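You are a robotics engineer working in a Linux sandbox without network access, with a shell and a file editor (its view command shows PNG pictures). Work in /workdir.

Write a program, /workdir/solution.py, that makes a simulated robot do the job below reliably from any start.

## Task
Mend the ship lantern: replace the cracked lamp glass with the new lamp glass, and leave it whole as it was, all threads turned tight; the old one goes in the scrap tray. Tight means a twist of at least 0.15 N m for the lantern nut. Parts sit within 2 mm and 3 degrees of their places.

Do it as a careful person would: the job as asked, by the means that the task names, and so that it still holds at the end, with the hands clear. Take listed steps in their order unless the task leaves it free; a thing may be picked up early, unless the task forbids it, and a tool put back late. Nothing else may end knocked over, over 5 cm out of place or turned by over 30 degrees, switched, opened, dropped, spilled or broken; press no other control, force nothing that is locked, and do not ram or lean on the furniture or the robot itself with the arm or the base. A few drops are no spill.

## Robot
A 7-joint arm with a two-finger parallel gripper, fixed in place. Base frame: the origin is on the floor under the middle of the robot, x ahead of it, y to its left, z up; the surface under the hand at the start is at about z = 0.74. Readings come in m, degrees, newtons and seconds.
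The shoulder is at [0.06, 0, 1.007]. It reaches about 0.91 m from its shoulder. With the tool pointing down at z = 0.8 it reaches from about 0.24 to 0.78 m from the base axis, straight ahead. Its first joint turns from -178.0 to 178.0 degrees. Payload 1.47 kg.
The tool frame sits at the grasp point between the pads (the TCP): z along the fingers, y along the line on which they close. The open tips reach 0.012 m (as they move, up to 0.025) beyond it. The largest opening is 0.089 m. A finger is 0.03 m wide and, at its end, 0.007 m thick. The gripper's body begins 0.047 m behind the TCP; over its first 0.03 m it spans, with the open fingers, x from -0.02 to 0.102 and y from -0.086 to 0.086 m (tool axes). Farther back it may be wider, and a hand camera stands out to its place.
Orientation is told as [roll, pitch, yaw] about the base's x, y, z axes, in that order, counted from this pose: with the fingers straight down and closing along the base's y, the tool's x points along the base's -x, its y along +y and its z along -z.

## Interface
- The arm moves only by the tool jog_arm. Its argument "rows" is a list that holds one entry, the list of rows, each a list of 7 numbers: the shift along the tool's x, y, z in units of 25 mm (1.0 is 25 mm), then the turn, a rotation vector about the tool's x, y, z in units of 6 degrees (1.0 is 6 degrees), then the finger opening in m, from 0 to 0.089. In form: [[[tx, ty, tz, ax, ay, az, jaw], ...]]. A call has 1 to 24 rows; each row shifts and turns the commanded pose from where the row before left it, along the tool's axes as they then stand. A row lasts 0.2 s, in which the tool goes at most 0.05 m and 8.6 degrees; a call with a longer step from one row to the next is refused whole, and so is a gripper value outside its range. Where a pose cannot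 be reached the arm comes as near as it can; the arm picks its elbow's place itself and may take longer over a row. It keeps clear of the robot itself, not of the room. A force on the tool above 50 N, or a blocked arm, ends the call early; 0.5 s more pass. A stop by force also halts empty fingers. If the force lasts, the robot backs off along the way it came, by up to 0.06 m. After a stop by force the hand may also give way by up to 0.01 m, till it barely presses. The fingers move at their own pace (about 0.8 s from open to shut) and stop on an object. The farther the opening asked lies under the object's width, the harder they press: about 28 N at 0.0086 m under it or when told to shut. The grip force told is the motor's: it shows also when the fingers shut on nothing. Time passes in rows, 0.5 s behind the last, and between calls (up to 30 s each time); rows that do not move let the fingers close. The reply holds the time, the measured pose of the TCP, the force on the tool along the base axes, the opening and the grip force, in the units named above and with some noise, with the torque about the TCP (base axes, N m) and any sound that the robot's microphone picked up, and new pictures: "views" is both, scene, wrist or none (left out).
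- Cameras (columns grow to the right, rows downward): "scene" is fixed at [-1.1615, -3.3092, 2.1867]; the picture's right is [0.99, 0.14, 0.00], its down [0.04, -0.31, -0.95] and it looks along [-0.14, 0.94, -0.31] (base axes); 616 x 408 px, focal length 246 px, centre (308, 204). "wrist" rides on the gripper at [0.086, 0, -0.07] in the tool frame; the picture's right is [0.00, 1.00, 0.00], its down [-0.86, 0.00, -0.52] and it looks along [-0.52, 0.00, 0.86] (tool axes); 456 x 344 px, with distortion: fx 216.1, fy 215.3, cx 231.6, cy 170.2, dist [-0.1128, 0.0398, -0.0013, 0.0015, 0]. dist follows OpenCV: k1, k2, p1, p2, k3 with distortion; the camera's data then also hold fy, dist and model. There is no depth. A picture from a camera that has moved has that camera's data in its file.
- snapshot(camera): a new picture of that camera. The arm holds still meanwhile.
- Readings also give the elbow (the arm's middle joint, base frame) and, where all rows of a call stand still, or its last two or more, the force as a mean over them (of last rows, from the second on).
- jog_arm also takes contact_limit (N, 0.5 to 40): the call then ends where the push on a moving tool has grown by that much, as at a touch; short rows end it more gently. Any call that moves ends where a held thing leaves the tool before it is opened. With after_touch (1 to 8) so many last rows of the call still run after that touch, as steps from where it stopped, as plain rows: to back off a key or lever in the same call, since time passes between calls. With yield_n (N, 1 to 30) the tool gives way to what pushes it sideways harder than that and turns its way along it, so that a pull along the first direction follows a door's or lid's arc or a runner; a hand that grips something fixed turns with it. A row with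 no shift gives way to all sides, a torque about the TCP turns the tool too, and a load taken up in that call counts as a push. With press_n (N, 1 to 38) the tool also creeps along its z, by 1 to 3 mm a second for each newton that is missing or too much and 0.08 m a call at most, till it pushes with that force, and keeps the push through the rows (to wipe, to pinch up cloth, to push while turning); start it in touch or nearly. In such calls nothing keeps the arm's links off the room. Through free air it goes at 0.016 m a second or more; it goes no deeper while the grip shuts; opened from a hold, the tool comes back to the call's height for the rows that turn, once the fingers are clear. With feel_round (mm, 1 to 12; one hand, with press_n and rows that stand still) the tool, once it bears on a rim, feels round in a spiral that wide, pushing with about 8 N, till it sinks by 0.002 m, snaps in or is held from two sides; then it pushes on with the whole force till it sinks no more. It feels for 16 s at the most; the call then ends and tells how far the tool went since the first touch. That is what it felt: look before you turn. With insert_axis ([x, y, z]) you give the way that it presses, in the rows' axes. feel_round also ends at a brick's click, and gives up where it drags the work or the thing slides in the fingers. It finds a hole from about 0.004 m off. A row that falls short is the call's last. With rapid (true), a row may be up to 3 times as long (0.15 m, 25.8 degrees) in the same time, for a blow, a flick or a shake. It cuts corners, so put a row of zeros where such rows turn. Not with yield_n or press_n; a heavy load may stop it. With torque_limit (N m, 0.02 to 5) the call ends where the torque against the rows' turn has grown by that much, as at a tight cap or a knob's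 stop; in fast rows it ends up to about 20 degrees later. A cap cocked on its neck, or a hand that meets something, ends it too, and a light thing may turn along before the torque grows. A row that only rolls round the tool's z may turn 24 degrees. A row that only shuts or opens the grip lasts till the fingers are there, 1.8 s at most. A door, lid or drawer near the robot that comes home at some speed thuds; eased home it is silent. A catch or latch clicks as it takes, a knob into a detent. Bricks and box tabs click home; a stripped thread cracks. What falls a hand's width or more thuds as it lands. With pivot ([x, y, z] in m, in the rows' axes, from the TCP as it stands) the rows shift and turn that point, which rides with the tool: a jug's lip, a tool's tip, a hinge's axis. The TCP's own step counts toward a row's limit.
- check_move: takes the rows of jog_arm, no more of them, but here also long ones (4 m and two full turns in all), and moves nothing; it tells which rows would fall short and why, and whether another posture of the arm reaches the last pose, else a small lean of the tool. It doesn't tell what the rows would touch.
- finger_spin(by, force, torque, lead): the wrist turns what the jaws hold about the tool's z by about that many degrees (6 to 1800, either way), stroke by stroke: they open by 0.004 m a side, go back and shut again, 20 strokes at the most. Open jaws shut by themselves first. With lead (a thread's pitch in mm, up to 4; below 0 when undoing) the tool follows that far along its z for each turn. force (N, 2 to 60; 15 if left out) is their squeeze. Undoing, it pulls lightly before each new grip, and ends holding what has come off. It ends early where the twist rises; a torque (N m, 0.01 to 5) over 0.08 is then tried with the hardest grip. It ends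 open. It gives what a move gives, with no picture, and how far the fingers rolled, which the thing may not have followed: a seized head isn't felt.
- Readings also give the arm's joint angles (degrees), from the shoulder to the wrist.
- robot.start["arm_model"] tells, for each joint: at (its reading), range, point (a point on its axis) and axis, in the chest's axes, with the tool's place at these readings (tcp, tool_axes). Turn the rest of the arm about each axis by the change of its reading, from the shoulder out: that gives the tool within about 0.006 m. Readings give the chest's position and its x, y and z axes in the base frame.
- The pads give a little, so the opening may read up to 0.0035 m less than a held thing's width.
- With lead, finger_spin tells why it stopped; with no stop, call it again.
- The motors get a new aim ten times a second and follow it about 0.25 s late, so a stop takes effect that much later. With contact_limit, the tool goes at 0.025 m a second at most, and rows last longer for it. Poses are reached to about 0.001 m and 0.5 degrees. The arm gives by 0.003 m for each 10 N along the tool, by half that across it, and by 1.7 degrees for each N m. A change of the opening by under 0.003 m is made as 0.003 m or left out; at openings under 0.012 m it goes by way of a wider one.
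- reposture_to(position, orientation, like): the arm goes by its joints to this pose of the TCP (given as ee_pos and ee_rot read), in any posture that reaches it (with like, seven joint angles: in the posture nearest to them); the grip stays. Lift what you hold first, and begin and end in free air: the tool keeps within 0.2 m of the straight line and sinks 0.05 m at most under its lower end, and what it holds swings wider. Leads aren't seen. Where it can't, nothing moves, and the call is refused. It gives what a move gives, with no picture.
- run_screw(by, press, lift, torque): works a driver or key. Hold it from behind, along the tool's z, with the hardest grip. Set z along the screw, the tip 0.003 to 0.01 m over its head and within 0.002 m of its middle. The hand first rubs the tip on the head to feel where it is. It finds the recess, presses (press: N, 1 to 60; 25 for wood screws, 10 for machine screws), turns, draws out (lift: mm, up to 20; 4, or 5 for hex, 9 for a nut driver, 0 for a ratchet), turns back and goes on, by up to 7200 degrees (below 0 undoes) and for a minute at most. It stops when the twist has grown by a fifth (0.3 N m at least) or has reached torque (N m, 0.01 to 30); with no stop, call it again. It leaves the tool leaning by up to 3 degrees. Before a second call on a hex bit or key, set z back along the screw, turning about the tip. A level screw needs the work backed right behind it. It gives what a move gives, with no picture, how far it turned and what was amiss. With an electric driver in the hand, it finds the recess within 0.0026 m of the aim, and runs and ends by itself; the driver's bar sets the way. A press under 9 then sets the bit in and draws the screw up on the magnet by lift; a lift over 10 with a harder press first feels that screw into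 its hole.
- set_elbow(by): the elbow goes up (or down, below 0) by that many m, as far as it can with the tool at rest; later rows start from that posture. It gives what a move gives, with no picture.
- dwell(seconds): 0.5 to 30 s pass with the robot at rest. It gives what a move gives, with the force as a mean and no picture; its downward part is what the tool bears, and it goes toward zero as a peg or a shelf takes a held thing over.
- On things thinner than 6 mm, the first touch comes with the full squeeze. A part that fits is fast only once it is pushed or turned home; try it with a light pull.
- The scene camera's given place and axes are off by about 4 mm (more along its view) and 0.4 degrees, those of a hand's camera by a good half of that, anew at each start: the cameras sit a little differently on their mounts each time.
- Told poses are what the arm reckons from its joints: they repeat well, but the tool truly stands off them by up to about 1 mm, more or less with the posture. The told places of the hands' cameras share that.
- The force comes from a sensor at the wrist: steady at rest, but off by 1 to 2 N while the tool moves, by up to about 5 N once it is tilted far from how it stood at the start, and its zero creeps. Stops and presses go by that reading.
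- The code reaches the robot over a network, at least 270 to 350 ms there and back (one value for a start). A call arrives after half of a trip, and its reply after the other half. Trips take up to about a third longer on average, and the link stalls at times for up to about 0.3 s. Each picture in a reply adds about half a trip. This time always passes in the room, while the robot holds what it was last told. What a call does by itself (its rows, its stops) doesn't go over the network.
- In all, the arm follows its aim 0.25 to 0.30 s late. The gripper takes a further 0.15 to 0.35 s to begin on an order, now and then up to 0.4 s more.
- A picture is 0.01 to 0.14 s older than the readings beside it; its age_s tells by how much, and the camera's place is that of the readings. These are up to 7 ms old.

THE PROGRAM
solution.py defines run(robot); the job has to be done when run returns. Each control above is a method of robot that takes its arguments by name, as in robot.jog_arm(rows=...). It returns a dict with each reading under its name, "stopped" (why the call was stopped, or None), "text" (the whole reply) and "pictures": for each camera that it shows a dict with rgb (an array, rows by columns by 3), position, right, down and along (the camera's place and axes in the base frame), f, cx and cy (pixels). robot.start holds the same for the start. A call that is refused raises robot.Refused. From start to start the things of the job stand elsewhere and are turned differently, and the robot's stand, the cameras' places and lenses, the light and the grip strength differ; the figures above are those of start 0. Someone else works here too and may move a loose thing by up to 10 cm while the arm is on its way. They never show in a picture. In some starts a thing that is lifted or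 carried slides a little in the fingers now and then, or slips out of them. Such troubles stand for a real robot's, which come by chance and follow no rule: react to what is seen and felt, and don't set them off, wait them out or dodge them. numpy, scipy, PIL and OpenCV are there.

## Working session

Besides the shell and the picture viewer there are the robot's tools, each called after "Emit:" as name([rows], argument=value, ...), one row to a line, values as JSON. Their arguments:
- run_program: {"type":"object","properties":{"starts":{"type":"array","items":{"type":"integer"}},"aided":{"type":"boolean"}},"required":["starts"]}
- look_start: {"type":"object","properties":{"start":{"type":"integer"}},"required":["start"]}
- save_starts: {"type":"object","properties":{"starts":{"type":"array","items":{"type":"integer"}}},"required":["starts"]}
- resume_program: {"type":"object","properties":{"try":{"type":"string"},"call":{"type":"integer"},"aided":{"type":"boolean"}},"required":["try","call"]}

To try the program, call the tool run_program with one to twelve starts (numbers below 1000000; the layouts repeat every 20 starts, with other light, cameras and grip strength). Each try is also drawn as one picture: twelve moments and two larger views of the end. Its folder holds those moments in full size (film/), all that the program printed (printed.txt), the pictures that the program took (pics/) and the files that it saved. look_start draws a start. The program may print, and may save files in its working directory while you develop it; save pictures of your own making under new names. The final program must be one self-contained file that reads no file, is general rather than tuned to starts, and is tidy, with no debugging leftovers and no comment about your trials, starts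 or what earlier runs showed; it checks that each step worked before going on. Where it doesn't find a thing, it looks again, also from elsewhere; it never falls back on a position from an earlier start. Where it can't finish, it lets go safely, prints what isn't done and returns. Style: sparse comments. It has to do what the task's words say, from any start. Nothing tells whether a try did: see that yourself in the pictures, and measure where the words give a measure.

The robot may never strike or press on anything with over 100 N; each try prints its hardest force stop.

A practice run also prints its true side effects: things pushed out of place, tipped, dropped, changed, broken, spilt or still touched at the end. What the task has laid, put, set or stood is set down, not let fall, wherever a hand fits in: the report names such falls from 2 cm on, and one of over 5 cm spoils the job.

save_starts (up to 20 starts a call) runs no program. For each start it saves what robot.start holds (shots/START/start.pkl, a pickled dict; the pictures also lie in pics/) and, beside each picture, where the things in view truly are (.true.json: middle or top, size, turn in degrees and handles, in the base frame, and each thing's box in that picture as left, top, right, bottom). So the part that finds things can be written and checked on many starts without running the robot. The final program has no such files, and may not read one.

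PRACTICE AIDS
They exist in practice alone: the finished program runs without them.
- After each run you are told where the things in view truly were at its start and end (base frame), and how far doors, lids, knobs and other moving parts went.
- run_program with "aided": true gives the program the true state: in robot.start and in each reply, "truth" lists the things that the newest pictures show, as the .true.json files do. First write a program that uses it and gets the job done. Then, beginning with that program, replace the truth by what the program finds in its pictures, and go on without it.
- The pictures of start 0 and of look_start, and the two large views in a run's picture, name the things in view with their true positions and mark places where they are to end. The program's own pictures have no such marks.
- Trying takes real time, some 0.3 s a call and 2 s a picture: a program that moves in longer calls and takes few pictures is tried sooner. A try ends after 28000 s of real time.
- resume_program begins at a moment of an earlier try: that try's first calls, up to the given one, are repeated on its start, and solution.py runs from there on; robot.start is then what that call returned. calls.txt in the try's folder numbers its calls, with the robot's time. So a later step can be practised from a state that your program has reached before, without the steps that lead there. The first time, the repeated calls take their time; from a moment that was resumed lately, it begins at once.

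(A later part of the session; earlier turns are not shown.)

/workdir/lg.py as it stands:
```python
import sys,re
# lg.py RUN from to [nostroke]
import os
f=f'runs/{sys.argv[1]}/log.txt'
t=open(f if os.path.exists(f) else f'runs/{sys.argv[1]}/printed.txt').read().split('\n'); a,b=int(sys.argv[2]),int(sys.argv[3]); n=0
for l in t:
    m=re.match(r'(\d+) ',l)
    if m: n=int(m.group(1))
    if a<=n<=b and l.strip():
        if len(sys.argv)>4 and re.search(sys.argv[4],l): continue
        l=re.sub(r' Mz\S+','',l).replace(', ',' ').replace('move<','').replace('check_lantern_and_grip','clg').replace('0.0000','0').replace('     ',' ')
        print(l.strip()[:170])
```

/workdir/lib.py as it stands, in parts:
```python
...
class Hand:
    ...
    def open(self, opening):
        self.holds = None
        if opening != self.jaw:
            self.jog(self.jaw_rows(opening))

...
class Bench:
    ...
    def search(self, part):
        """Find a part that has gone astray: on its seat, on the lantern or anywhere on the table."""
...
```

```bash
cd /workdir; grep -n "does not come off\|does not reach" runs/022_start11[12]/log.txt; python3 lg.py 022_start111 60 150 | cut -c1-150
```

```text
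runs/022_start111/log.txt:154:the nut does not come off; trying again
runs/022_start112/log.txt:472:the arm does not reach down there; trying again
60 156s open<let_go<set_down [0.2784 -0.4786 0.7686] [0.1 -9.5 114.3] F[0.0 -0.2 0.3] w0.0384/0 J[-64 33 -2 104 1 52 0]
61 158s rise<set_down<park [0.2783 -0.4781 0.8039] [0.1 -9.5 114.3] F[0.0 -0.2 0.1] w0.0384/0 J[-64 29 -2 104 1 56 0]
62 160s open<survey_views<search [0.2782 -0.478 0.8036] [0.1 -9.5 114.3] F[0.0 -0.2 0.0] w0.0890/0 J[-64 29 -2 104 1 56 0]
63 162s travel<survey_views<search [0.2919 -0.5096 1.0705] [0.2 27.1 114.7] F[0.0 -0.2 0.0] w0.0890/0 J[-61 -4 -5 114 -1 42 0]
64 PIC 12 survey_views<search<retrieve [0.292 -0.5095 1.0699] w0.0890 F[0.0 -0.1 0.0]
TRUE nut[0.277 -0.476 0.747] y-7 t0
65 167s travel<look_round<search [0.2764 -0.4757 0.9146] [0.1 -0.2 -145.6] F[-0.1 0.3 -0.5] w0.0890/0 J[-64 13 -1 110 0 57 -100]
66 PIC 13 look_round<search<retrieve [0.2765 -0.4752 0.9149] w0.0890 F[-0.1 -0.3 0.1]
67 171s roll_to<look_round<search [0.2763 -0.4758 0.9148] [-0.2 0.2 14.3] F[0.1 -0.3 -0.1] w0.0890/0 J[-43 14 -24 110 6 57 96]
68 PIC 14 look_round<search<retrieve [0.2761 -0.4757 0.915] w0.0890 F[-0.1 -0.3 -0.1]
EXAM pic 14 nut (array([ 0.277 -0.475  0.746]) 2) true ([0.277 -0.476 0.747] 0)
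69 177s travel<sight_lantern<straddle [0.4667 -0.5364 0.9156] [0.3 0.1 123.3] F[0.2 -0.2 0.5] w0.0890/0 J[-52 46 -2 59 1 75 4]
70 PIC 15 sight_lantern<straddle<unscrew [0.4663 -0.5361 0.9151] w0.0890 F[0.0 -0.2 0.1]
fit measure<sight_lantern<straddle n1 r66 (0.4663 -0.5361 0.7399 y33.0 t0.0) d(-0.3 0.0 0.0) share 0.93
71 180s open<straddle<unscrew [0.4663 -0.5361 0.9151] [0.3 0.0 123.1] F[-0.1 -0.3 0.1] w0.0384/0 J[-52 46 -2 59 1 75 4]
72 185s travel<straddle<unscrew [0.5116 -0.5073 0.8983] [-0.1 0.0 -25.9] F[0.3 0.1 0.5] w0.0384/0 J[-36 50 -24 58 19 76 150]
73 PIC 16 straddle<unscrew<remove_nut [0.5106 -0.5075 0.8965] w0.0384 F[-0.1 -0.2 0.1]
fit measure<straddle<unscrew n1 r66 (0.4668 -0.5362 0.7399 y33.2 t0.0) d(0.4 -0.1 0.0) share 0.81
74 188s straddle<unscrew<remove_nut [0.5109 -0.5076 0.8904] [0.0 0.2 -25.7] F[-0.2 -0.3 0.1] w0.0384/0 J[-36 50 -24 58 19 75 149]
75 190s feel_down<straddle<unscrew [0.5112 -0.5077 0.8751] [-0.1 0.2 -25.7] F[0.5 0.2 2.0] w0.0381/0 J[-35 51 -24 60 19 73 149]
76 192s rest<unscrew<remove_nut [0.5112 -0.5077 0.8751] [-0.1 0.2 -25.7] F[0.3 0.2 2.6] w0.0384/0 J[-35 51 -24 60 19 73 149]
77 196s stroke<unscrew<remove_nut [0.5111 -0.5072 0.8741] [0.1 -0.2 -70.7] F[0.7 0.0 0.0] w0.0230/26 J[-64 51 28 61 -23 73 -148]
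78 201s swing_back<unscrew<remove_nut [0.5107 -0.5076 0.8744] [0.1 -0.1 -26.0] F[-0.1 -0.2 0.1] w0.0346/0 J[-35 51 -24 61 20 72 149]
79 205s stroke<unscrew<remove_nut [0.511 -0.5071 0.8752] [-0.1 0.1 -70.5] F[0.1 3.2 0.4] w0.0230/17 J[-64 52 28 60 -23 73 -148]
80 210s swing_back<unscrew<remove_nut [0.5109 -0.5074 0.8763] [0.0 0.1 -25.6] F[-0.1 -0.1 0.2] w0.0349/0 J[-35 51 -24 60 19 73 149]
81 215s stroke<unscrew<remove_nut [0.511 -0.5069 0.8772] [-0.1 0.0 -70.4] F[-0.4 3.6 0.6] w0.0230/16 J[-64 52 29 60 -23 74 -148]
82 219s swing_back<unscrew<remove_nut [0.5115 -0.5072 0.8777] [-0.2 0.0 -25.8] F[0.3 -0.2 0.2] w0.0349/0 J[-35 50 -24 60 19 73 149]
83 224s stroke<unscrew<remove_nut [0.5112 -0.5072 0.8784] [-0.1 -0.1 -70.6] F[0.5 0.8 0.2] w0.0230/16 J[-64 52 29 60 -23 74 -148]
84 228s swing_back<unscrew<remove_nut [0.5114 -0.5078 0.8775] [-0.4 -0.1 -25.8] F[0.0 0.1 0.3] w0.0349/0 J[-34 51 -26 60 20 73 148]
85 232s stroke<unscrew<remove_nut [0.5113 -0.5073 0.8789] [0.1 -0.2 -70.9] F[0.7 0.8 0.2] w0.0230/17 J[-64 51 29 60 -23 73 -147]
86 236s swing_back<unscrew<remove_nut [0.5107 -0.5068 0.8789] [0.0 -0.1 -26.0] F[0.0 0.2 0.1] w0.0346/0 J[-34 51 -26 60 20 73 148]
87 241s stroke<unscrew<remove_nut [0.511 -0.5065 0.8799] [0.0 -0.1 -70.5] F[0.0 3.7 0.0] w0.0230/16 J[-64 51 29 60 -24 74 -147]
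88 245s swing_back<unscrew<remove_nut [0.5115 -0.5074 0.8799] [-0.1 0.0 -26.0] F[0.1 0.3 0.0] w0.0349/0 J[-35 51 -25 60 20 73 149]
89 250s stroke<unscrew<remove_nut [0.511 -0.5076 0.8805] [-0.1 -0.1 -70.6] F[0.2 0.2 0.4] w0.0230/28 J[-64 52 30 60 -24 74 -147]
90 251s rise<unscrew<remove_nut [0.5107 -0.5074 0.8834] [-0.2 -0.1 -70.7] F[0.0 0.0 -0.2] w0.0230/27 J[-64 51 29 59 -24 74 -147]
91 252s rest<unscrew<remove_nut [0.5108 -0.5074 0.8833] [-0.1 -0.1 -70.7] F[0.0 0.1 -0.4] w0.0230/28 J[-64 52 29 59 -24 74 -147]
92 254s rise<unscrew<remove_nut [0.5112 -0.5075 0.8802] [-0.1 -0.1 -70.7] F[-0.1 0.4 0.6] w0.0230/27 J[-64 52 29 60 -24 74 -147]
93 258s swing_back<unscrew<remove_nut [0.5107 -0.5074 0.8797] [0.1 0.0 -26.0] F[0.1 -0.1 0.4] w0.0346/0 J[-35 51 -25 60 20 73 149]
94 262s stroke<unscrew<remove_nut [0.5109 -0.5073 0.8802] [0.1 -0.1 -70.6] F[0.3 0.7 0.1] w0.0230/25 J[-63 51 28 60 -22 73 -148]
95 264s rise<unscrew<remove_nut [0.511 -0.5073 0.8836] [0.0 -0.1 -70.8] F[0.0 0.1 -0.2] w0.0230/25 J[-63 51 28 60 -22 74 -148]
96 265s rest<unscrew<remove_nut [0.511 -0.5073 0.8834] [0.0 -0.1 -70.8] F[0.0 0.2 -0.2] w0.0230/25 J[-63 51 28 60 -22 74 -148]
97 266s rise<unscrew<remove_nut [0.5112 -0.5075 0.88] [0.0 -0.1 -70.8] F[0.1 0.4 0.6] w0.0230/25 J[-63 51 28 60 -22 73 -148]
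98 271s swing_back<unscrew<remove_nut [0.5104 -0.5075 0.879] [0.0 -0.1 -25.8] F[-0.3 0.1 0.0] w0.0346/0 J[-35 51 -24 60 20 73 149]
99 275s stroke<unscrew<remove_nut [0.5111 -0.5072 0.8806] [0.0 0.0 -70.7] F[0.9 1.9 0.1] w0.0230/28 J[-63 51 28 60 -22 74 -148]
100 276s rise<unscrew<remove_nut [0.5108 -0.5072 0.8837] [-0.1 -0.2 -70.9] F[0.3 0.9 -0.5] w0.0230/28 J[-63 51 28 60 -22 74 -148]
101 278s rest<unscrew<remove_nut [0.5109 -0.5072 0.8837] [-0.1 -0.2 -70.9] F[0.0 -0.1 -0.3] w0.0230/28 J[-63 51 28 60 -22 74 -148]
102 279s rise<unscrew<remove_nut [0.5113 -0.5071 0.8797] [-0.1 -0.2 -70.9] F[-0.1 0.6 0.9] w0.0230/28 J[-63 51 28 60 -22 73 -148]
103 284s swing_back<unscrew<remove_nut [0.5105 -0.5069 0.8791] [0.1 0.0 -25.9] F[-0.1 0.0 0.5] w0.0352/0 J[-35 50 -24 60 19 73 149]
104 288s stroke<unscrew<remove_nut [0.5112 -0.5068 0.8805] [-0.1 0.2 -70.5] F[0.3 2.4 0.3] w0.0230/26 J[-63 51 28 59 -22 74 -148]
105 290s rise<unscrew<remove_nut [0.5109 -0.5069 0.8827] [-0.1 0.2 -70.7] F[0.8 2.5 -0.9] w0.0230/26 J[-63 51 28 59 -22 74 -148]
106 291s rest<unscrew<remove_nut [0.511 -0.5069 0.8829] [-0.1 0.2 -70.7] F[0.9 2.5 -0.8] w0.0230/25 J[-63 51 28 59 -22 74 -148]
107 292s rise<unscrew<remove_nut [0.5112 -0.5071 0.88] [-0.1 0.0 -70.9] F[1.4 1.2 0.0] w0.0230/26 J[-63 51 28 60 -22 74 -148]
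108 297s swing_back<unscrew<remove_nut [0.5108 -0.5075 0.8798] [-0.2 0.0 -25.8] F[-0.4 0.3 0.3] w0.0346/0 J[-35 50 -24 60 19 73 149]
109 301s stroke<unscrew<remove_nut [0.5111 -0.5073 0.8808] [0.1 -0.1 -70.4] F[1.6 0.7 0.1] w0.0230/28 J[-64 51 28 60 -22 74 -148]
110 303s rise<unscrew<remove_nut [0.5108 -0.5072 0.8834] [0.0 -0.1 -70.7] F[0.6 0.1 -0.4] w0.0230/28 J[-64 51 28 60 -22 74 -148]
111 304s rest<unscrew<remove_nut [0.5108 -0.5072 0.8833] [0.0 -0.1 -70.7] F[0.3 0.0 -0.1] w0.0230/28 J[-64 51 28 60 -22 74 -148]
112 305s rise<unscrew<remove_nut [0.5111 -0.507 0.8799] [0.0 -0.1 -70.6] F[0.6 0.3 -0.2] w0.0230/28 J[-64 51 28 60 -22 74 -148]
113 309s swing_back<unscrew<remove_nut [0.5115 -0.5079 0.88] [0.1 0.0 -25.7] F[-0.2 -0.1 0.2] w0.0352/0 J[-35 51 -24 60 19 73 149]
114 314s stroke<unscrew<remove_nut [0.5115 -0.5073 0.881] [-0.3 -0.2 -70.5] F[2.3 -0.8 0.1] w0.0230/25 J[-63 51 28 60 -23 74 -148]
115 315s rise<unscrew<remove_nut [0.5111 -0.5074 0.8835] [-0.2 -0.1 -70.7] F[1.3 -0.4 -0.4] w0.0230/25 J[-63 51 28 59 -23 74 -148]
116 317s rest<unscrew<remove_nut [0.5111 -0.5073 0.8836] [-0.2 -0.1 -70.7] F[0.4 -0.3 -0.3] w0.0230/26 J[-63 51 28 59 -23 74 -148]
117 318s rise<unscrew<remove_nut [0.5114 -0.5071 0.8801] [-0.1 -0.2 -70.7] F[1.9 -0.5 0.1] w0.0230/25 J[-63 51 28 60 -23 74 -148]
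118 322s swing_back<unscrew<remove_nut [0.5113 -0.5073 0.8806] [-0.1 -0.2 -25.9] F[0.1 -0.1 0.8] w0.0346/0 J[-35 50 -24 60 19 73 149]
119 327s stroke<unscrew<remove_nut [0.5112 -0.5074 0.8808] [0.0 -0.1 -70.8] F[1.0 0.4 0.2] w0.0230/28 J[-64 51 29 60 -23 74 -148]
120 328s rise<unscrew<remove_nut [0.5109 -0.5074 0.8836] [-0.1 0.0 -70.7] F[0.2 0.2 -0.2] w0.0230/28 J[-64 51 28 59 -23 74 -148]
121 330s rest<unscrew<remove_nut [0.5109 -0.5075 0.8836] [-0.1 0.0 -70.7] F[0.1 0.1 -0.2] w0.0230/28 J[-64 51 28 59 -23 74 -148]
122 331s rise<unscrew<remove_nut [0.5115 -0.5075 0.8801] [0.0 -0.1 -70.7] F[0.1 0.6 1.5] w0.0230/27 J[-64 52 28 60 -23 74 -148]
123 335s swing_back<unscrew<remove_nut [0.511 -0.5072 0.8793] [0.0 0.1 -26.0] F[0.1 0.6 0.5] w0.0352/0 J[-34 51 -26 60 20 74 149]
124 339s stroke<unscrew<remove_nut [0.5113 -0.5073 0.8806] [0.0 -0.1 -70.8] F[1.1 0.9 0.4] w0.0230/26 J[-64 52 29 60 -23 74 -147]
125 341s rise<unscrew<remove_nut [0.511 -0.5072 0.884] [0.0 -0.1 -71.0] F[0.2 0.1 -0.3] w0.0230/25 J[-64 51 29 59 -23 74 -147]
126 342s rest<unscrew<remove_nut [0.511 -0.5072 0.8837] [0.0 -0.1 -71.0] F[0.1 -0.1 0.0] w0.0230/26 J[-64 51 29 59 -23 74 -147]
127 343s rise<unscrew<remove_nut [0.5113 -0.5075 0.8798] [0.0 -0.1 -70.9] F[0.5 0.3 1.0] w0.0230/26 J[-64 52 29 60 -23 74 -147]
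128 348s swing_back<unscrew<remove_nut [0.5109 -0.508 0.8797] [0.1 0.0 -26.0] F[0.5 -0.6 0.4] w0.0346/0 J[-35 51 -25 60 20 73 149]
the nut does not come off; trying again
129 349s open<get_clear [0.5109 -0.5075 0.8795] [0.1 0.0 -25.8] F[-0.1 -0.2 0.4] w0.0483/0 J[-35 51 -25 60 20 73 148]
130 351s rise<get_clear [0.5106 -0.5075 0.9201] [0.1 0.0 -25.8] F[0.0 -0.1 0.1] w0.0483/0 J[-36 50 -26 55 20 79 149]
131 353s open<look_round<search [0.5107 -0.5074 0.92] [0.1 0.0 -25.8] F[-0.1 -0.3 0.5] w0.0883/0 J[-36 50 -26 54 20 79 149]
132 359s travel<look_round<search [0.4782 -0.529 0.9159] [0.3 0.1 164.2] F[-0.1 -0.1 0.2] w0.0883/0 J[-55 46 6 59 -5 75 -34]
133 361s travel<look_round<search [0.4668 -0.5365 0.9149] [0.0 -0.3 -132.6] F[0.6 -0.2 0.0] w0.0883/0 J[-62 46 16 59 -12 76 -95]
134 PIC 17 look_round<search<retrieve [0.4668 -0.5365 0.9151] w0.0883 F[-0.1 -0.3 0.5]
TRUE hood[0.466 -0.536 0.86] y-147 t0; nut[0.511 -0.508 0.857] y-48 t0; cracked[0.467 -0.537 0.801] y-147 t0
135 365s roll_to<look_round<search [0.466 -0.5367 0.9151] [0.0 0.2 27.3] F[-0.2 -0.4 0.5] w0.0883/0 J[-44 47 -17 59 12 76 94]
136 PIC 18 look_round<search<retrieve [0.4665 -0.5364 0.9146] w0.0883 F[0.0 -0.3 0.6]
fit measure<search<retrieve n2 r66 (0.4671 -0.5358 0.7399 y33.3 t0.0) d(0.3 0.5 0.0) share 0.93
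fit on_seat<search<retrieve n2 r12 (0.5115 -0.5074 0.8494 y33.3 t0.0) d(0.1 -0.8 5.5) share 0.97
fit on_seat<search<retrieve n2 r12 (0.5110 -0.5077 0.8499 y33.3 t0.0) d(-0.4 -1.0 3.0) share 0.97
fit on_seat<search<retrieve n2 r12 (0.5106 -0.5080 0.8504 y33.3 t0.0) d(-0.9 -1.3 0.5) share 0.98
137 370s travel<sight_lantern<straddle [0.4669 -0.5364 0.9148] [0.2 0.3 123.7] F[-0.2 -0.3 0.6] w0.0883/0 J[-52 45 -2 60 1 75 3]
138 PIC 19 sight_lantern<straddle<unscrew [0.4671 -0.5362 0.9149] w0.0883 F[-0.2 -0.2 0.6]
fit measure<sight_lantern<straddle n1 r66 (0.4671 -0.5364 0.7399 y32.9 t0.0) d(-0.1 -0.6 0.0) share 0.93
139 374s open<straddle<unscrew [0.4671 -0.5362 0.9149] [0.2 0.3 123.5] F[-0.2 -0.2 0.5] w0.0384/0 J[-52 45 -2 60 1 75 3]
140 378s travel<straddle<unscrew [0.5113 -0.5074 0.9024] [-0.2 -0.1 -25.6] F[0.0 -0.3 0.7] w0.0384/0 J[-36 50 -24 58 18 76 149]
141 PIC 20 straddle<unscrew<remove_nut [0.5115 -0.5074 0.9024] w0.0384 F[0.1 -0.2 0.5]
fit measure<straddle<unscrew n1 r66 (0.4674 -0.5368 0.7399 y33.2 t0.0) d(0.4 -0.4 0.0) share 0.82
142 381s straddle<unscrew<remove_nut [0.5115 -0.5077 0.8965] [-0.2 -0.1 -25.5] F[-0.2 -0.2 0.2] w0.0384/0 J[-36 50 -24 58 18 75 149]
143 383s feel_down<straddle<unscrew [0.512 -0.5075 0.8804] [-0.2 -0.1 -25.5] F[0.0 -0.2 0.7] w0.0384/0 J[-35 50 -24 60 19 73 149]
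144 384s rest<unscrew<remove_nut [0.5119 -0.5077 0.8807] [-0.2 -0.1 -25.5] F[0.0 -0.2 0.6] w0.0384/0 J[-35 50 -24 60 19 73 149]
145 389s stroke<unscrew<remove_nut [0.5115 -0.5079 0.881] [0.0 -0.4 -70.4] F[0.3 0.3 0.4] w0.0230/26 J[-64 51 28 60 -23 74 -148]
146 390s rise<unscrew<remove_nut [0.5116 -0.5079 0.8839] [0.0 -0.4 -70.7] F[-0.1 -0.1 0.0] w0.0230/26 J[-64 51 28 60 -23 74 -148]
147 391s rest<unscrew<remove_nut [0.5116 -0.5079 0.8836] [0.0 -0.4 -70.7] F[0.0 -0.1 0.1] w0.0230/26 J[-64 51 28 60 -23 74 -148]
148 393s rise<remove_nut [0.5118 -0.508 0.8971] [0.0 -0.4 -70.7] F[0.0 -0.2 0.2] w0.0230/26 J[-63 51 28 58 -23 76 -148]
149 PIC 21 remove_nut [0.5118 -0.508 0.8969] w0.0230 F[0.0 -0.2 0.1]
TRUE nut[0.511 -0.508 0.873] y-93 t0
fit check_grip<remove_nut n1 r12 (0.5117 -0.5077 0.8660 y-70.7 t0.3) d(-0.3 0.2 -0.2) share 0.97
fit check_grip<remove_nut n1 r12 (0.5116 -0.5073 0.8663 y-70.7 t0.0) d(-0.1 0.4 0.3) share 0.97
inhand [ 1.   0.  30.6] tilt 0.4
150 400s travel<carry_over<park [0.3764 -0.336 0.7849] [0.0 -0.5 133.7] F[0.1 -0.2 0.2] w0.0230/26 J[-49 16 2 130 -1 34 1]
```

```bash
cd /workdir && sed -n 440,480p runs/022_start112/log.txt | cut -c1-260; cat runs/018*/log.txt runs/02[12]*/log.txt | grep -B1 "rest<unscrew" | grep "feel_down<straddle" | grep -o "F\[[^]]*\]" | awk -F'[ ,\\]]+' '{print $3}' | sort -n | tail -12 | tr '\n' ' '
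```

```text
302 PIC 69 sight_lantern<fit_nut [0.4484, -0.5492, 0.9146] w0.0889 F[-0.2, 0.0, 0.8] 
     fit measure<sight_lantern<fit_nut n1 r66 (0.4478 -0.5513 0.7393 y51.7 t0.0) d(-0.1 -1.4 0.0) share 0.80 
303 725s roll_to<sight_lantern<fit_nut [0.4481, -0.5497, 0.9145] [-0.1, -0.1, -24.8] F[-0.1, 0.1, 0.5] Mz0.00 w0.0889/0 J[109, -49, -149, 59, -24, 78, 160]  
304 PIC 70 sight_lantern<fit_nut [0.4483, -0.5496, 0.9146] w0.0889 F[0.0, 0.3, 0.4] 
     fit measure<sight_lantern<fit_nut n2 r66 (0.4483 -0.5512 0.7393 y52.7 t0.0) d(0.5 0.1 0.0) share 0.76 
305 728s open<pick_up<fit_nut [0.4483, -0.5496, 0.9147] [-0.1, -0.1, -24.5] F[0.0, 0.5, 0.3] Mz0.00 w0.0376/0 J[109, -49, -149, 59, -24, 78, 160]  
306 734s travel<pick_up<fit_nut [0.3754, -0.3864, 0.8256] [-0.1, -0.1, 135.5] F[0.1, 0.5, 0.9] Mz0.00 w0.0376/0 J[71, -34, -117, 118, -39, 52, 21]  
307 735s travel<pick_up<fit_nut [0.3748, -0.3861, 0.7983] [0.0, -0.1, 135.3] F[0.0, 0.3, 0.9] Mz0.00 w0.0376/0 J[74, -36, -121, 119, -43, 49, 23]  
308 PIC 71 pick_up<fit_nut [0.3747, -0.3862, 0.7985] w0.0376 F[0.2, 0.3, 0.9] 
     fit measure<pick_up<fit_nut n1 r12 (0.3732 -0.3844 0.7393 y0.0 t0.0) d(-1.7 1.6 0.0) share 0.86 
309 738s take<pick_up<fit_nut [0.3731, -0.385, 0.7899] [0.0, 0.0, 135.3] F[-0.1, 1.0, 1.1] Mz0.00 w0.0376/0 J[74, -37, -122, 120, -44, 48, 24]  
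310 739s feel_down<take<pick_up [0.373, -0.3849, 0.7684] [0.0, 0.0, 135.3] F[0.3, 0.3, 0.9] Mz0.01 w0.0376/0 J[76, -40, -124, 120, -47, 46, 25]  
311 741s grip<take<pick_up [0.3729, -0.3849, 0.7683] [0.0, 0.0, 135.3] F[0.4, 0.2, 0.9] Mz0.01 w0.0231/28 J[76, -40, -124, 120, -47, 46, 25]  
312 743s rise<take<pick_up [0.3728, -0.3844, 0.784] [0.0, 0.0, 135.3] F[0.4, -0.1, 0.4] Mz0.01 w0.0231/27 J[74, -38, -122, 120, -45, 48, 24]  
313 PIC 72 pick_up<fit_nut [0.3733, -0.3845, 0.784] w0.0231 F[0.0, 0.2, 0.4] 
     TRUE nut[0.373, -0.385, 0.763] y-156 t0
     fit check_grip<pick_up<fit_nut n1 r12 (0.3738 -0.3850 0.7559 y135.3 t0.3) d(0.2 -1.0 0.9) share 0.89 
     fit check_grip<pick_up<fit_nut n1 r12 (0.3739 -0.3852 0.7561 y135.3 t0.0) d(0.1 -0.2 0.2) share 0.89 
     inhand [ 0.9  0.1 27.9] tilt 0.0
314 749s travel<insert<fit_nut [0.4158, -0.5933, 0.9058] [0.4, -0.1, 172.9] F[-0.1, -0.2, 0.5] Mz0.01 w0.0231/27 J[100, -62, -124, 47, -48, 87, -36]  
315 PIC 73 check_lantern_and_grip<insert<fit_nut [0.416, -0.5932, 0.9057] w0.0231 F[0.1, 0.2, 0.2] 
     TRUE nut[0.416, -0.593, 0.884] y-119 t1
     fit check_grip<check_lantern_and_grip<insert n1 r12 (0.4173 -0.5936 0.8785 y172.9 t1.2) d(0.4 -0.1 0.6) share 0.88 
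     fit check_grip<check_lantern_and_grip<insert n1 r12 (0.4180 -0.5937 0.8790 y172.9 t0.4) d(0.7 -0.1 0.6) share 0.89 
     inhand [ 2.1  0.1 26.7] tilt 0.0
     fit measure<check_lantern_and_grip<insert n1 r66 (0.4482 -0.5518 0.7393 y52.7 t0.0) d(-0.1 -0.6 0.0) share 0.72 
316 751s insert<fit_nut [0.4149, -0.5936, 0.9056] [0.4, 0.0, 172.9] F[0.4, 0.0, 0.5] Mz0.00 w0.0231/27 J[99, -62, -124, 47, -48, 87, -36]  
317 753s insert<fit_nut [0.4151, -0.5938, 0.8875] [0.4, 0.0, 172.9] F[0.3, 0.5, 0.8] Mz0.00 w0.0231/27 J[98, -63, -124, 50, -48, 85, -35]  
318 754s feel_down<insert<fit_nut [0.4151, -0.5933, 0.8849] [0.4, 0.0, 173.0] F[0.2, 0.5, 0.6] Mz0.00 w0.0231/27 J[98, -63, -124, 50, -48, 84, -35] TOUCH 
319 756s feel_down<insert<fit_nut [0.415, -0.5932, 0.8792] [0.3, 0.0, 173.0] F[0.5, -0.3, 1.6] Mz0.01 w0.0231/27 J[98, -64, -124, 51, -49, 84, -35] TOUCH 
320 758s feel_down<insert<fit_nut [0.415, -0.5932, 0.8792] [0.4, 0.0, 173.0] F[0.3, -0.1, 1.4] Mz0.02 w0.0231/28 J[98, -64, -124, 51, -49, 84, -35] TOUCH 
321 759s feel_down<insert<fit_nut [0.4149, -0.5932, 0.8792] [0.4, 0.0, 173.0] F[-0.9, 1.6, 6.7] Mz0.02 w0.0231/27 J[98, -64, -124, 51, -49, 84, -35]  
the arm does not reach down there; trying again
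322 762s rise<get_clear [0.4146, -0.5935, 0.8937] [0.1, 0.1, 173.1] F[0.4, 0.4, 0.6] Mz0.00 w0.0231/27 J[98, -63, -123, 49, -48, 86, -36]  
323 767s travel<carry_over<park [0.3742, -0.3866, 0.7858] [0.3, 0.2, 129.1] F[0.6, 0.4, 0.1] Mz0.00 w0.0231/27 J[73, -39, -120, 119, -47, 49, 32]  
324 770s feel_down<set_down<park [0.3738, -0.3867, 0.7686] [0.2, 0.2, 129.2] F[0.5, 0.4, 0.7] Mz0.00 w0.0231/26 J[75, -41, -123, 119, -49, 47, 33] TOUCH 
325 772s feel_down<set_down<park [0.3739, -0.3866, 0.7686] [0.2, 0.1, 129.2] F[0.4, 0.8, 0.8] Mz0.00 w0.0231/27 J[75, -41, -123, 119, -49, 48, 33] TOUCH 
326 773s open<let_go<set_down [0.3739, -0.3867, 0.7686] [0.2, 0.2, 129.2] F[0.6, 0.3, 0.5] Mz0.00 w0.0385/0 J[75, -41, -123, 119, -49, 48, 33]  
327 775s rise<set_down<park [0.374, -0.3864, 0.8035] [0.3, 0.2, 129.1] F[0.3, 0.2, 0.6] Mz0.00 w0.0385/0 J[71, -38, -118, 119, -45, 51, 31]  
328 777s open<survey_views<search [0.374, -0.3863, 0.8031] [0.2, 0.1, 129.1] F[0.4, 0.0, 0.6] Mz0.00 w0.0884/0 J[71, -38, -118, 119, -45, 51, 31]  
329 779s travel<survey_views<search [0.4128, -0.435, 1.0691] [0.1, 26.9, 129.2] F[0.7, 0.3, 1.2] Mz-0.06 w0.0884/0 J[35, -23, -76, 113, -34, 49, 23]  
0.4 0.4 0.4 0.5 0.5 0.6 0.7 0.7 0.8 1.4 1.5 2.0 
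```

```bash
cd /workdir && python3 - <<'EOF'
import glob,re,numpy as np
for f in sorted(glob.glob('runs/018*/log.txt')+glob.glob('runs/02[12]*/log.txt')):
    ls=open(f).read().split('\n'); first=None; mx=0
    ev=[]; cur=None; inh=None
    for i,l in enumerate(ls):
        m=re.search(r' J\[([^\]]*)\]',l)
        if m:
            J=list(map(int,m.group(1).split(','))); mx=max(mx,abs(J[2]))
            if abs(J[2])>60 and first is None: first=l.split()[0]+' '+l.split()[2]
        if 'inhand' in l: prev=inh; inh=np.array(list(map(float,re.search(r'\[([^\]]*)\]',l).group(1).split())))
        if 'travel<insert<fit_nut' in l and cur is None: cur=dict(t=0,d=None)
        if cur is not None:
            if 'inhand' in l and cur['d'] is None: cur['d']=np.round(inh-prev,1)
            if 'rise<insert' in l: cur['t']+=1
            if 'feel_down<insert' in l: cur['z']=float(re.search(r'\[([^\]]*)\]',l).group(1).split(',')[2])
            if 'let_go<insert' in l: ev.append('%s t%d left%.1f'%(cur['d'],cur['t'],cur['z']*1000-inh[2]-850)); cur=None
            elif 'trying again' in l: cur=None
    print(f.split('/')[1],'J3max',mx,first or '',ev)
EOF
```

```text
018_start0 J3max 119 132 roll_to<look_round<search []
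018_start11 J3max 39  ['[ 0.4  0.  -0.3] t0 left-0.9', '[-0.7 -0.2  0.8] t0 left-1.9']
018_start12 J3max 68 144 travel<pick_up<fit_hood ['[-0.1  0.   0.1] t0 left-0.2', '[ 0.9  0.  -1.3] t0 left1.5']
018_start13 J3max 60  ['[ 0.3  0.  -0.2] t0 left-0.8', '[-0.2  0.1  0.2] t0 left-0.7']
018_start14 J3max 114 168 roll_to<sight_lantern<fit_nut ['[-0.1 -0.1  2.3] t0 left0.7', '[0. 0. 0.] t0 left0.7']
018_start17 J3max 111 11 roll_to<calibrate<survey []
018_start18 J3max 58  ['[-0.2  0.   0.1] t0 left-0.2', '[-0.2  0.   0.2] t1 left0.2']
018_start24 J3max 136 126 roll_to<look_round<search []
018_start3 J3max 106 11 roll_to<calibrate<survey ['[ 0.  -0.1  0. ] t0 left0.2', '[-0.1  0.   0.1] t0 left-0.1']
018_start6 J3max 34  ['[-0.1  0.1  0.1] t0 left-0.3', '[0. 0. 0.] t0 left-0.2']
018_start7 J3max 37  ['[-0.3  0.1  3.2] t0 left-0.5', '[-0.3  0.1  0.3] t0 left-0.3']
018_start9 J3max 47  ['[-0.1  0.   0.1] t1 left0.2', '[-0.3  0.   0.3] t0 left-0.4']
021_start0 J3max 66 225 roll_to<look_round<search ['[-0.5 -0.1  0.5] t0 left-0.8', '[ 0.2  0.1 -0.2] t1 left-0.3']
021_start1 J3max 154 3 travel<survey_views<find ['[-0.1  0.   0.1] t0 left-0.6', '[0.  0.1 0.1] t0 left-0.7']
021_start10 J3max 53  ['[-0.1  0.1  0.1] t0 left-0.4', '[-0.4 -0.   0.4] t0 left-0.4']
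021_start15 J3max 116 11 roll_to<calibrate<survey ['[ 0.   0.  -0.1] t0 left0.3', '[-0.1  0.   0.1] t0 left0.4']
021_start16 J3max 37  ['[ 0.1  0.  -0.1] t0 left0.1', '[0. 0. 0.] t0 left-0.3']
021_start17 J3max 124 11 roll_to<calibrate<survey ['[-0.4  0.   0.4] t0 left-0.8', '[-0.1  0.   2.5] t0 left-0.7']
021_start19 J3max 43  ['[ 0.2  0.  -0.1] t1 left-0.8', '[-0.7 -0.1  0.8] t0 left-1.3']
021_start2 J3max 118 169 travel<pick_up<fit_hood ['[ 0.  -0.  -0.1] t1 left0.3']
021_start24 J3max 113 126 roll_to<look_round<search ['[-0.2 -0.   0.2] t0 left-0.7', '[-0.2  0.   0.1] t0 left0.1']
021_start5 J3max 108 23 straddle<unscrew<remove_nut ['[ 0.2  0.  -0.2] t1 left-0.4', '[-0.2  0.   0.2] t0 left-0.6']
021_start8 J3max 153 11 roll_to<calibrate<survey ['[-0.2  0.   0.1] t0 left-1.6', '[-0.1  0.   0.2] t0 left-1.2']
021_start9 J3max 41  []
022_start102 J3max 156 9 roll_to<calibrate<survey ['[-0.2  0.   0.2] t0 left0.0', '[ 0.4  0.1 -0.4] t0 left0.9']
022_start103 J3max 106 11 roll_to<calibrate<survey ['[-0.1 -0.   0.1] t0 left0.4', '[-0.2  0.   0.1] t0 left-0.4']
022_start104 J3max 110 95 roll_to<look_round<search []
022_start105 J3max 50  ['[-0.4  0.1  0.4] t0 left-0.7', '[-0.8  0.1  0.8] t0 left-1.0']
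022_start106 J3max 74 226 roll_to<look_round<search ['[-0.1  0.   0.1] t0 left0.4', '[0. 0. 0.] t0 left0.4']
022_start107 J3max 151 271 travel<survey_views<search []
022_start109 J3max 70 21 travel<straddle<unscrew ['[-0.1  0.   0.1] t0 left-0.5', '[-0.4  0.   0.2] t0 left-0.2']
022_start111 J3max 33  ['[0.1 0.1 0.1] t0 left-0.6', '[-0.3  0.   0.3] t0 left-0.8']
022_start112 J3max 149 277 travel<survey_views<search ['[ 0.7  0.1 -0.7] t1 left-0.2']
022_start113 J3max 70 224 roll_to<look_round<search ['[-0.2 -0.2  0.2] t0 left-0.2', '[-0.1  0.   0.2] t0 left-0.1']
022_start114 J3max 72 66 swing_back<unscrew<remove_nut ['[-0.1  0.   0. ] t0 left0.0', '[ 0.1  0.1 -0.1] t0 left0.2']
022_start119 J3max 71 246 roll_to<look_round<search ['[-0.7  0.   0.9] t0 left-0.1', '[ 0.  -0.1  0. ] t0 left-0.4']
```

```bash
cd /workdir && python3 ov.py 022_start107 61,62 2 150,80,390,320; cp my/a.png my/b.png; python3 ov.py 022_start104 19,20 2 150,80,390,320; python3 -c "
import cv2,numpy as np
cv2.imwrite('my/a.png',np.vstack([cv2.imread('my/b.png'),cv2.imread('my/a.png')]))"; python3 t_e.py 022_start107 022_start104 | grep nut | cut -c1-220
```

```text
022_start107 15 nut true ([0.421, -0.357, 0.747], 0) -> (array([ 0.42 , -0.357,  0.745]), 1) | t0 g-1.3 m0.78; t179 g0.9 m0.73; t58 g-4.4 m0.61; t116 g-2.4 m0.60; t92 g-0.2 m0.56
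022_start107 59 nut true ([0.396, -0.57, 0.747], 180) -> False | t90 g74.9 m0.00; t82 g49.0 m-0.00; t180 g83.4 m0.00; t8 g48.6 m-0.00
022_start107 62 nut true ([0.396, -0.57, 0.747], 180) -> (array([ 0.395, -0.568,  0.744]), 16) | t16 g-4.3 m0.56; t99 g-4.8 m0.51; t98 g-4.4 m0.48; t85 g-3.9 m0.47; t75 g-8.0 m0.46
022_start107 65 nut true ([0.396, -0.57, 0.747], 180) -> (array([ 0.395, -0.568,  0.744]), 13) | t13 g-4.5 m0.53; t82 g-4.3 m0.52; t102 g-4.4 m0.51; t174 g-2.6 m0.47; t97 g-4.8 m0.44
022_start107 68 nut true ([0.396, -0.57, 0.747], 180) -> (array([ 0.395, -0.568,  0.744]), 17) | t17 g-4.9 m0.52; t81 g-4.6 m0.49; t170 g-5.1 m0.48; t100 g-5.5 m0.46; t77 g-8.0 m0.44
022_start107 71 nut true ([0.396, -0.57, 0.747], 180) -> (array([ 0.395, -0.568,  0.744]), 15) | t15 g-4.1 m0.55; t99 g-5.0 m0.51; t83 g-3.9 m0.48; t76 g-7.7 m0.46; t73 g-7.1 m0.45
022_start104 15 nut true ([0.416, -0.47, 0.752], 90) -> (array([ 0.415, -0.47 ,  0.75 ]), 97) | t96 g-2.0 m0.59; t85 g-2.7 m0.49; t78 g-3.3 m0.47; t74 g-4.4 m0.46; t89 g3.3 m0.42
022_start104 17 nut true ([0.416, -0.47, 0.752], 90) -> False | t91 g75.2 m0.00; t99 g67.9 m-0.00; t95 g71.8 m-0.00; t82 g73.0 m-0.00; t68 g74.1 m0.00
022_start104 20 nut true ([0.416, -0.47, 0.752], 90) -> (array([ 0.418, -0.471,  0.752]), 84) | t98 g-2.9 m0.57; t83 g-2.8 m0.45; t0 g4.5 m0.42; t91 g2.2 m0.39; t177 g3.3 m0.36
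022_start104 22 nut true ([0.416, -0.47, 0.752], 90) -> False | t1 g79.3 m0.00; t90 g82.7 m0.00; t79 g71.8 m0.00; t97 g71.4 m-0.00; t82 g72.3 m0.00
022_start104 25 nut true ([0.416, -0.47, 0.752], 90) -> (array([ 0.415, -0.47 ,  0.748]), 92) | t91 g-3.5 m0.64; t98 g-4.0 m0.60; t78 g-3.7 m0.53; t85 g-0.7 m0.44; t176 g2.6 m0.43
022_start104 27 nut true ([0.416, -0.47, 0.752], 90) -> False | t90 g75.5 m0.00; t78 g71.2 m0.00; t95 g70.7 m-0.00; t99 g68.0 m-0.00; t84 g71.6 m0.00
022_start104 30 nut true ([0.416, -0.47, 0.752], 90) -> (array([ 0.417, -0.47 ,  0.752]), 83) | t98 g-3.8 m0.52; t80 g-3.8 m0.48; t83 g0.3 m0.47; t87 g2.3 m0.47; t74 g-5.0 m0.47
```

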